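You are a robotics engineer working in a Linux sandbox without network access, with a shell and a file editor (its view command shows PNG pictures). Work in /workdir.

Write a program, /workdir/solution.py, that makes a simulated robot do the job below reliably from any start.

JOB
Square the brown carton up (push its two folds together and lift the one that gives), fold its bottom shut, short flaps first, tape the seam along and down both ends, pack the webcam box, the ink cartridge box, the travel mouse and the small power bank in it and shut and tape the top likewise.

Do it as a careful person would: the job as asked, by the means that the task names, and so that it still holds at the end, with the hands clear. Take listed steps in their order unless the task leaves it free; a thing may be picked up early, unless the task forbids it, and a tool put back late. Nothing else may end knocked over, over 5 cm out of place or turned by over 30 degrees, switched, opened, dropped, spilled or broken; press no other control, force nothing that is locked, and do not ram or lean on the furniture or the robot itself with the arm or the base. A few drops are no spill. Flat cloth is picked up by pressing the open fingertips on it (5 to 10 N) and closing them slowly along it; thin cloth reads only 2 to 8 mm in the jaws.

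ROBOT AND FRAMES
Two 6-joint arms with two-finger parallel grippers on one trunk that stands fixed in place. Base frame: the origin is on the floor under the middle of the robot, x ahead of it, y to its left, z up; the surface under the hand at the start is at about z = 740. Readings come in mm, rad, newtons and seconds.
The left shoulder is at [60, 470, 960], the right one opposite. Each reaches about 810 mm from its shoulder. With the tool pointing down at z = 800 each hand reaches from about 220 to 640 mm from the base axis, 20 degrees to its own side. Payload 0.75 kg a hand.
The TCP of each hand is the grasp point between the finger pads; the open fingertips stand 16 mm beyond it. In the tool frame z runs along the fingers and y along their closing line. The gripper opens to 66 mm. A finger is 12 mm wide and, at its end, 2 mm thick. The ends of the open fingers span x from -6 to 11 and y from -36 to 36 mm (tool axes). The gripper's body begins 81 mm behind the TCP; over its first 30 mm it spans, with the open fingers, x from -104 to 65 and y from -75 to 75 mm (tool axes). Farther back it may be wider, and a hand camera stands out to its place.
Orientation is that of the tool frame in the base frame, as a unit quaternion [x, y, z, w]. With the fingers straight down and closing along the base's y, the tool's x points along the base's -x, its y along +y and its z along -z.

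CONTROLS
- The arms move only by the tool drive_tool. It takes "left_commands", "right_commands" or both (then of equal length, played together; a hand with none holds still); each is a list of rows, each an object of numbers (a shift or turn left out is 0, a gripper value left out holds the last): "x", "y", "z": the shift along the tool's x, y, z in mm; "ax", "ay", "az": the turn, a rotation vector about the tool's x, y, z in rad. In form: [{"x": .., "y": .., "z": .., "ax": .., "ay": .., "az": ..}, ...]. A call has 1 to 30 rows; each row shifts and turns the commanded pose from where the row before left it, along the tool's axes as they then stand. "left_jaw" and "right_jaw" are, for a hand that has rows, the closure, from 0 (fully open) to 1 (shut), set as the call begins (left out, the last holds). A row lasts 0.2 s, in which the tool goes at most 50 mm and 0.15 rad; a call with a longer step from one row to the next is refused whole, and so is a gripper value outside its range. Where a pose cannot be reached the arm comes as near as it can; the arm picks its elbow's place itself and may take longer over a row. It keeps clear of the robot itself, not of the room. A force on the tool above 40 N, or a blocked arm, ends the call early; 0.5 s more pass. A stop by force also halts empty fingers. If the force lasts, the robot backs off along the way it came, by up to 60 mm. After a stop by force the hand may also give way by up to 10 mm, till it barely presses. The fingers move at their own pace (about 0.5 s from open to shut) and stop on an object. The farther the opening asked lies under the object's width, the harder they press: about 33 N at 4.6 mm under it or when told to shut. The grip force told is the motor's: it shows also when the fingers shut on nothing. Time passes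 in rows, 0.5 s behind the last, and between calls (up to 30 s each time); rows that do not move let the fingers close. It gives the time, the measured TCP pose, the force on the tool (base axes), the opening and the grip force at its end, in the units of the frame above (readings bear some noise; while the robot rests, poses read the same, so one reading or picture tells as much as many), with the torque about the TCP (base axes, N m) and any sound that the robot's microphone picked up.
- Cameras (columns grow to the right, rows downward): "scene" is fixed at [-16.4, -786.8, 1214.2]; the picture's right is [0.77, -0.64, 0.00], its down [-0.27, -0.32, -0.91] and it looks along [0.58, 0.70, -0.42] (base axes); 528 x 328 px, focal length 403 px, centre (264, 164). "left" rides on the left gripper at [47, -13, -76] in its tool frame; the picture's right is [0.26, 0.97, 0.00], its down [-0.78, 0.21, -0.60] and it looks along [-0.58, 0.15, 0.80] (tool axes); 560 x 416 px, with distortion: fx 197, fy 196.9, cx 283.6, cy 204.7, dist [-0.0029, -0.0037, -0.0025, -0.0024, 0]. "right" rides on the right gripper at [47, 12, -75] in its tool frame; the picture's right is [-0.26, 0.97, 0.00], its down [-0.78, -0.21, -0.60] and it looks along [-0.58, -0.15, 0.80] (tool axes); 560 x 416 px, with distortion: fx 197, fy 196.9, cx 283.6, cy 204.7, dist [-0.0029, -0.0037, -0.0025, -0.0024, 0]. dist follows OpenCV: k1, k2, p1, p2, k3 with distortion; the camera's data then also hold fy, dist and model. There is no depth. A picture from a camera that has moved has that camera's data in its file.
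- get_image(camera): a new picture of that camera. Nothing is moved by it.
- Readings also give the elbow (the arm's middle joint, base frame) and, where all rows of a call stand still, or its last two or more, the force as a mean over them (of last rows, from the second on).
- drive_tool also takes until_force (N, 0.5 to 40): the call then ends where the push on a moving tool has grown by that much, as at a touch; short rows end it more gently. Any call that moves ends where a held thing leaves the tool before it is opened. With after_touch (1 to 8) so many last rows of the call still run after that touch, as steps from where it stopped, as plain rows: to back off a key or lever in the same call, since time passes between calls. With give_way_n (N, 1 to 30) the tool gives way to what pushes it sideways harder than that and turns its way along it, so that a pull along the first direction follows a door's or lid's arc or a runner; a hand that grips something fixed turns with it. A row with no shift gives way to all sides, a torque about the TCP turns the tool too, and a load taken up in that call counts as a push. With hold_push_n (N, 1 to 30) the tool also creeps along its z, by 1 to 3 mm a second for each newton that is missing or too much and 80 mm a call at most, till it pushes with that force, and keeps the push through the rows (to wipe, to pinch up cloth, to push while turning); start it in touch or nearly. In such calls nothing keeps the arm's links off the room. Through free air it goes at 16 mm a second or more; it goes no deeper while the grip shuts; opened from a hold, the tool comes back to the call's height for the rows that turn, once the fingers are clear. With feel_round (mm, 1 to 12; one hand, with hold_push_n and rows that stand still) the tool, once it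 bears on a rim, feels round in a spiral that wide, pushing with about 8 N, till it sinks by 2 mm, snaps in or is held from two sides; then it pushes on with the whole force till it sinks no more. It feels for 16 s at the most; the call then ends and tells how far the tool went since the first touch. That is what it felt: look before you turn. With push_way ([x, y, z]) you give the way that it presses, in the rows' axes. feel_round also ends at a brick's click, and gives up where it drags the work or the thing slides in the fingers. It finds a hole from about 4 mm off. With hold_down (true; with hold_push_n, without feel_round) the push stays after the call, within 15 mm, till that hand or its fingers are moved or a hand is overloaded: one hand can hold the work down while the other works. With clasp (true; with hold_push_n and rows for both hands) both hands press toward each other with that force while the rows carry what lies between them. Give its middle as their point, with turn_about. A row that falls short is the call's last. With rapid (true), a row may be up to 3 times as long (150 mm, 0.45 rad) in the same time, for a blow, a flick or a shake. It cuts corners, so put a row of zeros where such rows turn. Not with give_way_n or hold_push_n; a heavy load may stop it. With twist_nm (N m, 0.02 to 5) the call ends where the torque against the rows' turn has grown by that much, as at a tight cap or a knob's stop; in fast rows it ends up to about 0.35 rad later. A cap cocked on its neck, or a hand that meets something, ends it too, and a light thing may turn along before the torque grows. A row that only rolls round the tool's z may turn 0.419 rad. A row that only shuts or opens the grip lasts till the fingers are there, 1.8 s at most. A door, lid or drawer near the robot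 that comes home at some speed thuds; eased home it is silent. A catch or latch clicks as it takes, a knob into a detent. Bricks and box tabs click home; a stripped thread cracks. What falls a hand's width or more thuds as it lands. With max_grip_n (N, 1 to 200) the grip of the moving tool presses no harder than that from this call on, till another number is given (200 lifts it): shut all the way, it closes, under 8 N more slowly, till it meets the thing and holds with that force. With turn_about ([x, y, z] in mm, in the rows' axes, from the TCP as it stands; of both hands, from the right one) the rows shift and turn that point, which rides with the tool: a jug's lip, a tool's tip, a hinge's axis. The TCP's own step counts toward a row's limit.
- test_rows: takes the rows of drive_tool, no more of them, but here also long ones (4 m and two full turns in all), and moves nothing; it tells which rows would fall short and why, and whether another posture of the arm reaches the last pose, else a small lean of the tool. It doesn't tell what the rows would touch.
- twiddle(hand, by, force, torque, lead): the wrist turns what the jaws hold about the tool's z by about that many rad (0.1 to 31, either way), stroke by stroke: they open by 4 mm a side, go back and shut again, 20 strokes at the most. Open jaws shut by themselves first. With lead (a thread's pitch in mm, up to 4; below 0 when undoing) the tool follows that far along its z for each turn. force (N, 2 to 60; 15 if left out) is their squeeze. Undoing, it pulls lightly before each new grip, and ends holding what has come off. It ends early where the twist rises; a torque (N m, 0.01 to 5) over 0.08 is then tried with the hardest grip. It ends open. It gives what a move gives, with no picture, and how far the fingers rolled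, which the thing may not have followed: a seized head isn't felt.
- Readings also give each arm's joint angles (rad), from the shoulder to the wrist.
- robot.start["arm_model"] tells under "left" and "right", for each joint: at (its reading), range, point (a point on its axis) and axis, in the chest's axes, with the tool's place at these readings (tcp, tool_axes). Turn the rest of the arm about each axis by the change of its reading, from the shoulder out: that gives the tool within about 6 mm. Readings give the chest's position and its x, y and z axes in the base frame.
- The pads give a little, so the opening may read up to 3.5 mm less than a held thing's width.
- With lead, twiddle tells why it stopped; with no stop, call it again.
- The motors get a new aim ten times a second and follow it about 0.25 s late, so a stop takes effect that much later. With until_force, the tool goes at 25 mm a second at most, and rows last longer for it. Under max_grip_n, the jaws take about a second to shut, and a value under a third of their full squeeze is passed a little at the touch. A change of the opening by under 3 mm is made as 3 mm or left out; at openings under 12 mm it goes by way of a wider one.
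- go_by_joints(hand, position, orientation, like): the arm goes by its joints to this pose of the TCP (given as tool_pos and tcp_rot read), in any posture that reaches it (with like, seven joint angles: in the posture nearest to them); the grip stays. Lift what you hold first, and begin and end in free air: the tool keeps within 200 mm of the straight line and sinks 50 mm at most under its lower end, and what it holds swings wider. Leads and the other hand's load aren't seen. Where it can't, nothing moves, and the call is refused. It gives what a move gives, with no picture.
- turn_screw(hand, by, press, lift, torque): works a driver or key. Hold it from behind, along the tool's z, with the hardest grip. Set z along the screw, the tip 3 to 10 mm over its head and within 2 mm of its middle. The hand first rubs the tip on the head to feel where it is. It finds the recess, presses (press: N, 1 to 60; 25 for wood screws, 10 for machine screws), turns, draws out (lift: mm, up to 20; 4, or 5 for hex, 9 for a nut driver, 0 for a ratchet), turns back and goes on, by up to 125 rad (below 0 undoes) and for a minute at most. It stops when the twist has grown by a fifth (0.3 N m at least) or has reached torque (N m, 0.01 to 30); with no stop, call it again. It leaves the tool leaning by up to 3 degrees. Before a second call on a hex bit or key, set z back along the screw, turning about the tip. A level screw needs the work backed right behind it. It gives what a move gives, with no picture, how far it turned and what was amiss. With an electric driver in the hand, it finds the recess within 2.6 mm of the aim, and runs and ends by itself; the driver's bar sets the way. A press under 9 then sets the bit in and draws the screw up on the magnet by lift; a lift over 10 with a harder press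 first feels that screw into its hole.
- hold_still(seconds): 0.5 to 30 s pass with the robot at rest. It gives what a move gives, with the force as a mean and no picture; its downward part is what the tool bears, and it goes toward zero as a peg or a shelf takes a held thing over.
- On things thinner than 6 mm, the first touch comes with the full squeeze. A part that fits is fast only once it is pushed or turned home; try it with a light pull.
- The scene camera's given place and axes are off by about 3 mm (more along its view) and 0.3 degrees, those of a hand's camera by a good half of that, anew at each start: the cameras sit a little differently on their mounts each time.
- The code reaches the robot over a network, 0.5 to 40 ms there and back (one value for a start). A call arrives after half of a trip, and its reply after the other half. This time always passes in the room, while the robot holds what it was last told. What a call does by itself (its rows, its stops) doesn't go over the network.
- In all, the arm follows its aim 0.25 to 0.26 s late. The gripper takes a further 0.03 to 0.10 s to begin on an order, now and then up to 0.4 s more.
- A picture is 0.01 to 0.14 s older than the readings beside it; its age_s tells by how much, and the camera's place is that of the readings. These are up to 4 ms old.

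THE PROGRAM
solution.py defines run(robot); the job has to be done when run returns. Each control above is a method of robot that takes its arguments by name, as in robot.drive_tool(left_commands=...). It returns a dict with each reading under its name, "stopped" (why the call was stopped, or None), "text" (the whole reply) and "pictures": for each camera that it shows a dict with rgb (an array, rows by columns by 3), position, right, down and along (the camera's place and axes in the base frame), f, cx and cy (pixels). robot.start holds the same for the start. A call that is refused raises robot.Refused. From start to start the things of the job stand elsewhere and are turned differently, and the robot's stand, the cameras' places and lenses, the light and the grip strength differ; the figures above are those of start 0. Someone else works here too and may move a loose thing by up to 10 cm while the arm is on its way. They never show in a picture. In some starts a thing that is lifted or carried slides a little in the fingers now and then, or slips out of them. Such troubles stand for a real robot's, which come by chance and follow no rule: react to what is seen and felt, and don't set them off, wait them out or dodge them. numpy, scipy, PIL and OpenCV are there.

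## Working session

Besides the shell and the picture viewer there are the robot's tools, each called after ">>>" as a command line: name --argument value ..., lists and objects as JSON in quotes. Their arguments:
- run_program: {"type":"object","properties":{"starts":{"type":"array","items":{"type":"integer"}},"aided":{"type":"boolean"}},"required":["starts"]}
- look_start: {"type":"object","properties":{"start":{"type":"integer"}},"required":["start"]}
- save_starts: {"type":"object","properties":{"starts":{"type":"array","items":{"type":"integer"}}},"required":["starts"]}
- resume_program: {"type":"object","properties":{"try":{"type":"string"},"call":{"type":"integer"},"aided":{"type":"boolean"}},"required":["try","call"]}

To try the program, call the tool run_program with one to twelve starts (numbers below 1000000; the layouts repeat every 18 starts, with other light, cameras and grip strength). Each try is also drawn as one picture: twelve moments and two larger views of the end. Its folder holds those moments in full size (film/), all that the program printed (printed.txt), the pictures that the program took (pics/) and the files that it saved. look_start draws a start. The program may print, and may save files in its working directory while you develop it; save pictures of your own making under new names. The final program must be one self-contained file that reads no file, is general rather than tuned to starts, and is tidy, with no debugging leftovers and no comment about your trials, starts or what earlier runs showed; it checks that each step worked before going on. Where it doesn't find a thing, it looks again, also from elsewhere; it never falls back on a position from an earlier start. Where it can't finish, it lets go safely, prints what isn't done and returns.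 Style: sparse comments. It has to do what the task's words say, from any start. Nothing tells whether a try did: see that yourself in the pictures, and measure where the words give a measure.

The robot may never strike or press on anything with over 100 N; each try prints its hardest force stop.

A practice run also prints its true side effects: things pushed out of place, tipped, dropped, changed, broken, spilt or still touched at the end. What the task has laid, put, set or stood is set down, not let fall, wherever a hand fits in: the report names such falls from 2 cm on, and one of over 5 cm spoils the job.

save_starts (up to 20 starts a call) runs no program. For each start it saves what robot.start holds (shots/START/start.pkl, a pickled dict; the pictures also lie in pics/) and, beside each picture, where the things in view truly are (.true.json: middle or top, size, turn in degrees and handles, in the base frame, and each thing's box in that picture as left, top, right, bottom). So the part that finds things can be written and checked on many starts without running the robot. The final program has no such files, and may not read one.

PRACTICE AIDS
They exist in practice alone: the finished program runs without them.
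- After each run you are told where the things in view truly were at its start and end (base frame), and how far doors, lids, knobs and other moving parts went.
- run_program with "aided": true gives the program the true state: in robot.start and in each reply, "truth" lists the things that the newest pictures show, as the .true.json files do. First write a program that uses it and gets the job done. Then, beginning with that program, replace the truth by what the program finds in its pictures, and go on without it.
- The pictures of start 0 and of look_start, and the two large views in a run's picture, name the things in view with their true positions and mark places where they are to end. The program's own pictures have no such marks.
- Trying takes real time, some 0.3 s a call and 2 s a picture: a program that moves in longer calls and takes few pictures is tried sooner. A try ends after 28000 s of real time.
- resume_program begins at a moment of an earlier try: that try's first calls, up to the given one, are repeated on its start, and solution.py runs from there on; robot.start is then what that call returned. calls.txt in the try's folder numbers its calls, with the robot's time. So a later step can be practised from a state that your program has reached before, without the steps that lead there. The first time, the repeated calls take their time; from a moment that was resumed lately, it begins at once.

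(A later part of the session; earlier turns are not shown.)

```bash
cd /workdir; ls; wc -l src/*.py
```

```text
dev
pics
runs
shots
solution.py
src
src_0200
src_0300
start0
v
     4 src/build.py
   170 src/dev.py
     3 src/e.py
     8 src/mk.py
   216 src/p1_geometry.py
   149 src/p2_body.py
   151 src/p3_views.py
   371 src/p4_shapes.py
   951 src/p5_steps.py
    82 src/p6_job.py
    47 src/x1.py
    19 src/x2.py
    13 src/x3.py
  2184 total
```

```bash
cd /workdir; cat src/p4_shapes.py
```

```text
# ---------------------------------------------------------------- shapes and their fitting

class Lump:
    """A convex solid."""

    def __init__(self, points):
        hull = ConvexHull(points)
        face, corner = np.nonzero(hull.neighbors > np.arange(len(hull.neighbors))[:, None])
        self.points, self.planes, self.sides = points, hull.equations, (face, hull.neighbors[face, corner])
        self.ends = points[hull.simplices[face[:, None], (corner[:, None] + [1, 2]) % 3]]
        self.sharp = (self.planes[self.sides[0], :3] * self.planes[self.sides[1], :3]).sum(axis=1) < 0.5

    def lines(self, eye):
        facing = self.planes @ np.r_[eye, 1] > 0
        a, b = facing[self.sides[0]], facing[self.sides[1]]
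        return self.ends[(a != b) | (a & self.sharp)]

    def hides(self, points, eye):
        height = points @ self.planes[:, :3].T + self.planes[:, 3] + 0.2
        slope = (eye - points) @ self.planes[:, :3].T
        crossing = -height / np.where(np.abs(slope) < 1e-9, 1e-9, slope)
        return np.where(slope < 0, crossing, 0.008).max(axis=1) < np.where(slope < 0, 1, crossing).min(axis=1)


def sheet(*quad):
    quad = vec(*quad)
    half = 0.5 * unit(np.cross(quad[1] - quad[0], quad[3] - quad[0]))
    return Lump(np.r_[quad + half, quad - half])


def drum(x, y, radius, heights):
    return Lump(vec(*(vec(x, y, z) + radius * toward(angle) for z in heights for angle in range(0, 360, 12))))


def trace(view, lumps, pose, screens=()):
    """Points on the edges that the view would see, and the vectors that its edge field should have there."""
    eye = (view.position - pose[0]) @ pose[1]
    lines = np.concatenate([lump.lines(eye) for lump in lumps])
    pixels = view.project(placed(lines, pose))
    run = (pixels[:, 1] - pixels[:, 0]) @ [1, 1j]
    length = np.where((np.abs(pixels) < 2000).all(axis=(1, 2)), np.abs(run), 0)
    marks, reach = np.arange(0, length.sum(), 2.5), np.cumsum(length)
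    line = np.searchsorted(reach, marks, 'right').clip(0, len(lines) - 1)
    share = ((reach[line] - marks) / length[line])[:, None]
    points = share * lines[line, 0] + (1 - share) * lines[line, 1]
    for lump in list(lumps) + list(screens):
        seen = ~lump.hides(points, eye)
        points, line = points[seen], line[seen]
    points = placed(points, pose)
    pixels = view.project(points).round().astype(int)
    kept = np.flatnonzero((pixels >= 0).all(axis=1) & (pixels < view.clear.shape[::-1]).all(axis=1))
    kept = kept[view.clear[pixels[kept, 1], pixels[kept, 0]]]
    kept = kept[np.unique(pixels[kept] // 3 @ [1, 1000], return_index=True)[1]]
    normal = -(run[line[kept]] / length[line[kept]]) ** 2
    return points[kept], np.c_[normal.real, normal.imag]


def support(views, lumps, pose, moves=np.zeros((1, 6)), grain=2.0, screens=()):
    """How well the edges show after each move (shift and turn), and how many points tell."""
    turns = Rotation.from_rotvec(moves[:, 3:], degrees=True).as_matrix()
    total, count = np.zeros(len(moves)), 0
    for view in views:
        points, normals = trace(view, lumps, pose, screens)
        if len(points) < 5:
            continue
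        every = len(points) * len(moves) // 150000 + 1
        blur = np.clip(grain * view.focal[0] / norm(points.mean(axis=0) - view.position), 1.1, 8)
        tried = (points[::every] - pose[0]) @ turns.transpose(0, 2, 1) + (pose[0] + moves[:, None, :3])
        field = view.read(view.edges(1.1 * 1.5 ** np.round(np.log(blur / 1.1) / np.log(1.5))), tried)
        total += len(points) * (field * normals[::every]).sum(axis=2).clip(-0.3, 0.9).mean(axis=1)
        count += len(points)
    return total / (count + 10), count


def fit(views, lumps, pose, freedom, screens=()):
    """Moves the shape within its freedom (rows of greatest shift and turn) to where its edges show best."""
    size = np.concatenate([lump.points for lump in lumps]).std(axis=0).max()
    reach = np.linalg.norm(freedom * np.repeat([1, np.radians(1.5 * size)], 3), axis=1)
    dice = np.random.default_rng(0)

    def best(pose, grain, span, number):
        shares = np.minimum(1, span / reach)
        count = int(np.clip(np.prod(np.maximum(1, 2.4 * shares * reach / grain)), 250, 25000))
        moves = np.r_[np.zeros((1, len(reach))), dice.uniform(-1, 1, (count, len(reach)))] * shares
        scores = support(views, lumps, pose, moves @ freedom, grain, screens)[0]
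        for _ in range(number):
            move = moves[scores.argmax()]
            scores[(np.abs(moves - move) * reach).max(axis=1) < 2.5 * grain] = -1
            move = move @ freedom
            yield pose[0] + move[:3], rot(move[3:]) @ pose[1]

    coarse, found = np.clip(reach.max() / 5, 2.5, 9), []
    for guess in best(pose, coarse, reach.max(), 1 + int(min(reach.max() / 12, 5))):
        for grain, span in ((0.6 * coarse, 1.5 * coarse), (2, coarse), (1, 2.5)):
            guess = next(best(guess, grain, span, 1))
        found.append((guess, support(views, lumps, guess, screens=screens)[0][0]))
    return max(found, key=lambda result: result[1])


def sliding(shift, turn):
    return np.diag(vec(shift, shift, 0, 0, 0, turn))[[0, 1, 5]]


@dataclass(frozen=True)
class Carton:
    """The tube's axis is z. Flaps are in the order -x, +x, +y, -y; those at +z are the upper ones."""
    pose: tuple
    shear: float = 90
    upper: tuple = (0, 0, 0, 0)
    lower: tuple = (0, 0, 0, 0)

    @classmethod
    def lying(cls, spot, yaw, shear=90, **flaps):
        """On the table with its +y wall, whose middle is at the spot."""
        along = toward(yaw)
        centre = vec(*spot[:2], TABLE + 3.7 + 75 * sin(shear)) + 75 * cos(shear) * along
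        return cls((centre, np.c_[along, -EZ, np.cross(EZ, along)]), shear, **flaps)

    @classmethod
    def standing(cls, spot, yaw, taped):
        return cls((vec(*spot[:2], TABLE + (52.4 if taped else 126.5)), rot(EZ, yaw)), 90 if taped else 96,
                   lower=(90 * taped,) * 4)

    @property
    def yaw(self):
        return heading(self.pose[1][:, 0])

    @property
    def upright(self):
        return self.pose[1][2, 2] > 0.5

    @property
    def shut(self):
        return min(self.upper[2:]) > 62

    @property
    def spot(self):
        return vec(*(self.pose[0] - 75 * cos(self.shear) * self.pose[1][:, 0])[:2], TABLE)

    def rim(self, x, y, z=0):
        """A point, measured from the middle of the upper rim."""
        return placed(vec(x, y, 50.5 + z), self.pose)

    def flap_way(self, index, angle):
        """The direction from the hinge of an upper flap to its edge, when it is folded in by the angle."""
        return self.pose[1] @ (cos(angle) * EZ + sin(angle) * (EX, -EX, -EY, EY)[index])

    def on_flap(self, index, angle, out, along=0, off=0):
        """A point that far out on an upper flap at this angle, and off its outer face."""
        hinge = ((-111, along, -3.5), (111, along, -3.5), (along, 76), (along, -76))[index]
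        return self.rim(*hinge) + out * self.flap_way(index, angle) + off * self.flap_way(index, angle - 90)

    def sheared(self, shear):
        if self.upright:
            return replace(self, shear=shear)
        return self.lying(self.spot, self.yaw, shear, upper=self.upper, lower=self.lower)

    def folded(self, index, angle):
        return replace(self, upper=self.upper[:index] + (angle,) + self.upper[index + 1:])

    def shape(self):
        lean, half = 75 * cos(self.shear), 75 * sin(self.shear) + 2
        posts = vec((-111 + lean, -half, 0), (-111 - lean, half, 0), (111 - lean, half, 0), (111 + lean, -half, 0))
        walls = [(posts[i], posts[(i + 1) % 4], height) for i, height in ((0, 47), (2, 47), (1, 50.5), (3, 50.5))]
        lumps = [sheet(a - height * EZ, b - height * EZ, b + height * EZ, a + height * EZ) for a, b, height in walls]
        for end, angles in ((EZ, self.upper), (-EZ, self.lower)):
            for (a, b, height), angle in zip(walls, angles):
                along = unit(b - a)
                out = 75.5 * (cos(angle) * end + sin(angle) * np.cross(along, EZ))
                a, b = a + 3 * along + height * end, b - 3 * along + height * end
                lumps.append(sheet(a, b, b + out, a + out))
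        return lumps

    def block(self):
        points = np.concatenate([lump.points for lump in self.shape()])
        low, high = points.min(axis=0), points.max(axis=0)
        return (placed((low + high) / 2, self.pose), self.pose[1]), (high - low) / 2

    def evidence(self, views, grain=2.0, demand=0.15):
        quality, count = support(views, self.shape(), self.pose, grain=grain)
        return (quality[0] - demand) * count

    def fitted(self, views, shift, turn):
        pose, quality = fit(views, self.shape(), self.pose, sliding(shift, turn))
        return replace(self, pose=pose), quality

    def with_flaps_seen(self, views, indices, angles):
        """Where the views leave it open, a flap is taken to be where it was expected."""
        carton = self
        for index in indices:
            carton = max((carton.folded(index, angle) for angle in angles if index < 2 or angle < 96),
                         key=lambda c: c.evidence(views, 4, 0.4) + 28 * (abs(c.upper[index] - self.upper[index]) < 11))
            carton = max((carton.folded(index, carton.upper[index] + change) for change in range(-4, 5, 2)),
                         key=lambda c: c.evidence(views, 2, 0.4))
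        return carton


@dataclass(frozen=True)
class Item:
    """Its pose is that of the middle of its foot; x runs along its length."""
    name: str
    colour: str
    size: tuple
    bite: float
    rounded: bool = False
    pose: tuple = None

    def shape(self):
        length, width, height = self.size
        if not self.rounded:
            return [Lump(corners((-length / 2, length / 2), (-width / 2, width / 2), (0, height)))]
        return [Lump(vec(*(13 * EZ + (cos(rise) * toward(angle) + sin(rise) * EZ)
                           * (length / 2, width / 2, height - 13 if rise > 0 else 13)
                           for rise in (-50, -20, 0, 20, 40, 60, 80) for angle in range(0, 360, 15))))]

    def block(self):
        return moved(self.pose, self.size[2] / 2 * EZ), vec(*self.size) / 2

    def rolled(self):
        return replace(self, size=(self.size[0], self.size[2], self.size[1]))

    def attitudes(self):
        """As it was last seen, and on its other side, where a slip may leave it; each with a weight."""
        return [(self, 1)] + [(self.rolled(), 0.9)] * (not self.rounded and abs(self.size[1] - self.size[2]) > 5)

    def grip(self, pitch, turn):
        """The hand's pose on it, leaning along its length."""
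        yaw = heading(self.pose[1][:, 0]) + turn
        return on(self.pose[0] + 0.6 * pitch * toward(yaw) + (self.size[2] - self.bite) * EZ, tool(yaw, pitch))


ITEMS = (Item('ink cartridge box', 'purple', (90, 36, 48), 19), Item('webcam box', 'green', (85, 52, 50), 21),
         Item('travel mouse', 'red', (94, 55, 33), 26, True), Item('small power bank', 'white', (98, 44, 23), 17))
ROLLER, HUB = vec(236.5, -33, 0), vec(130, 28, 0)
GUN = [Lump(corners((-55, 75), (-9.5, 9.5), (-15, 15))), drum(*HUB[:2], 52, (-24, 24)), drum(*HUB[:2], 36, (-25, 25)),
       drum(*ROLLER[:2], 12, (-26, 26)),
       Lump(vec(*((x, y, z) for x, y in ((53, -15), (235, -38), (242, -28), (160, 43), (53, 43)) for z in (-29, -26))))]
GUN_POINTS = np.concatenate([lump.points for lump in GUN])


# ---------------------------------------------------------------- finding things

WOOD = vec(165, 128, 83)


def coloured(shades, colour):
    red, green, blue = np.moveaxis(shades, -1, 0)
    return {'green': lambda: (green - red > 0.12) & (green - blue > 0.02),
            'purple': lambda: (blue - green > 0.12) & (red - green > 0.03),
            'red': lambda: (red - green > 0.65) & (green - blue < 0.35),
            'blue': lambda: (blue - red > 0.3) & (green > red),
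            'orange': lambda: (red - green > 0.36) & (green - blue > 0.52),
            'white': lambda: (np.abs(red - blue - 0.1) < 0.2) & (np.abs(red - green) < 0.18) & (green > 4.6),
            'wood': lambda: (np.abs(red - blue - 0.65) < 0.22) & (np.abs(red - green - 0.24) < 0.1) & (green > 4.2)}[colour]()


class Plan:
    """The table from above, as a grid."""

    CELL = 4.0

    def __init__(self, xs=(140, 860), ys=(-900, 640)):
        self.x, self.y = np.arange(*xs, self.CELL), np.arange(*ys, self.CELL)
        self.points = np.stack(np.meshgrid(self.x, self.y, [TABLE], indexing='ij'), axis=-1)[:, :, 0]

    def paint(self, views, image_of, height=0):
        """The mean of what the views show at a height over the table; steep, near views count most."""
        total, weights = 0, 1e-9
        for view in views:
            points = self.points + height * EZ
            rays = view.position - points
            weight = (rays[..., 2] ** 2 * view.focal[0] / (rays ** 2).sum(axis=2) ** 1.5) ** 2
            weight = weight * (view.read(view.clear, points) > 0.99)
            total, weights = total + weight * view.read(image_of(view), points), weights + weight
        return total / (weights + 2e-4)

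    def share(self, views, colour, height=0):
        return self.paint(views, lambda view: coloured(view.shades(), colour), height)

    def spots(self, views, colour, height, radius, allowed=True):
        """Middles of patches of a colour, the plainest first."""
        share = self.share(views, colour, height)
        strength = allowed * (cv2.GaussianBlur(share, None, 0.5 * radius / self.CELL)
                              - cv2.GaussianBlur(share, None, 2.5 * radius / self.CELL))
        for _ in range(3):
            spot, value = self.points.reshape(-1, 3)[strength.argmax()], strength.max()
            if value > 0.06:
                yield spot, value
            strength[np.linalg.norm(self.points - spot, axis=2) < 2.5 * radius] = 0


def balance(body, views):
    """Sets the cameras' gains so that the table has the same colour in all of them."""
    patch = corners(range(330, 560, 10), range(-560, 100, 10), (TABLE,))[None]
    for camera, gain in body.gains.items():
        colours = np.concatenate([view.read(view.rgb, patch)[view.read(view.clear, patch) > 0.99]
                                  for view in views if view.camera == camera] + [WOOD[None]])
        colours = colours[np.abs(np.log((colours[:, 0] + 1) / (colours[:, 2] + 1)) - 0.68) < 0.25]
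        gain[:] = WOOD / np.median(colours[colours[:, 0] >= np.median(colours[:, 0])], axis=0)


def sharpest(views, point, number):
    """The views that have the point and its surroundings largest."""
    ring = point + corners((-60, 0, 60), (-60, 0, 60), (0,))[None]
    return sorted(views, key=lambda view: -view.read(view.clear, ring).mean() * view.focal[0]
                  * (view.position - point)[2] / norm(view.position - point) ** 2)[:number]


def find_item(views, attitudes, plan, allowed, sure=0.25):
    """The item where its colour and its edges are seen, or None."""
    found = [(0, None)]
    for item, weight in attitudes:
        shape = item.shape()
        for spot, strength in plan.spots(views, item.colour, 0.8 * item.size[2], 24, allowed):
            near = sharpest(views, spot, 5)
            poses = [(spot, rot(EZ, yaw)) for yaw in range(0, 180, 15)]
            shifts = np.c_[corners(range(-16, 17, 4), range(-16, 17, 4), (0,)), np.zeros((81, 3))]
            poses.sort(key=lambda pose: -support(near, shape, pose, shifts, 4)[0].max())
            for pose in poses[:2]:
                pose, quality = fit(near, shape, pose, sliding(18, 14))
                found.append((weight * quality * strength ** 0.5 * (quality > sure), replace(item, pose=pose)))
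    return max(found, key=lambda result: result[0])[1]


def find_outline(views, item, plan, allowed):
    """The item by its edges alone, for white on white."""
    shape, spots, guesses = item.shape(), plan.points[allowed], []
    tiles = np.round(spots[:, :2] / 100)
    for tile in np.unique(tiles, axis=0):
        inside = spots[(tiles == tile).all(axis=1)]
        middle = inside.mean(axis=0)
        for yaw in range(0, 180, 9):
            scores = support(views, shape, (middle, rot(EZ, yaw)), np.c_[inside - middle, 0 * inside], 3)[0]
            guesses.append((scores.max(), (inside[scores.argmax()], rot(EZ, yaw))))
    guesses.sort(key=lambda guess: -guess[0])
    pose, quality = max((fit(views, shape, pose, sliding(8, 7)) for _, pose in guesses[:8]), key=lambda found: found[1])
    return replace(item, pose=pose) if quality > 0.44 else None


def find_flat_carton(views):
    found = []
    for x in (310, 410, 510):
        near = sharpest(views, vec(x, -230, TABLE), 6)
        for yaw in range(-130, -49, 20):
            carton = Carton.lying((x, -170), yaw, 2)
            found.append(Carton(fit(near, carton.shape(), carton.pose, sliding(1, 12) * (60, 230, 0, 0, 0, 1))[0], 2))
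    carton = max(found, key=lambda carton: carton.evidence(views, 3))
    carton, quality = carton.fitted(sharpest(views, carton.pose[0], 8), 8, 3)
    return carton if quality > 0.25 else None


def find_gun(views, plan):
    found = [(None, 0.25)]
    for spot, _ in plan.spots(views, 'blue', 54, 30, plan.points[..., 1] < -200):
        near = sharpest(views, spot, 6)
        poses = [(spot + 29 * EZ - rot(EZ, yaw) @ HUB, rot(EZ, yaw)) for yaw in range(-70, 71, 4)]
        pose = max(poses, key=lambda pose: support(near, GUN, pose, grain=6)[0][0])
        found.append(fit(near, GUN, pose, sliding(15, 6)))
    return max(found, key=lambda result: result[1])[0]


def map_table(views, plan):
    """The wooden top's front edge and left edge, and the cells that show a bare top."""
    wood, white = plan.share(views, 'wood') > 0.5, plan.share(views, 'white') > 0.5
    front = plan.x[np.argmax(wood[:, (plan.y > -700) & (plan.y < 100)].mean(axis=1) > 0.6)]
    deep = (plan.x > front) & (plan.x < front + 450)
    left = plan.y[np.flatnonzero(wood[deep].mean(axis=0) > 0.3)[-1]]
    x, y = plan.points[..., 0], plan.points[..., 1]
    return front, left, (x > front) & ((wood & (y < left)) | (white & (y > left + 15)))
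```

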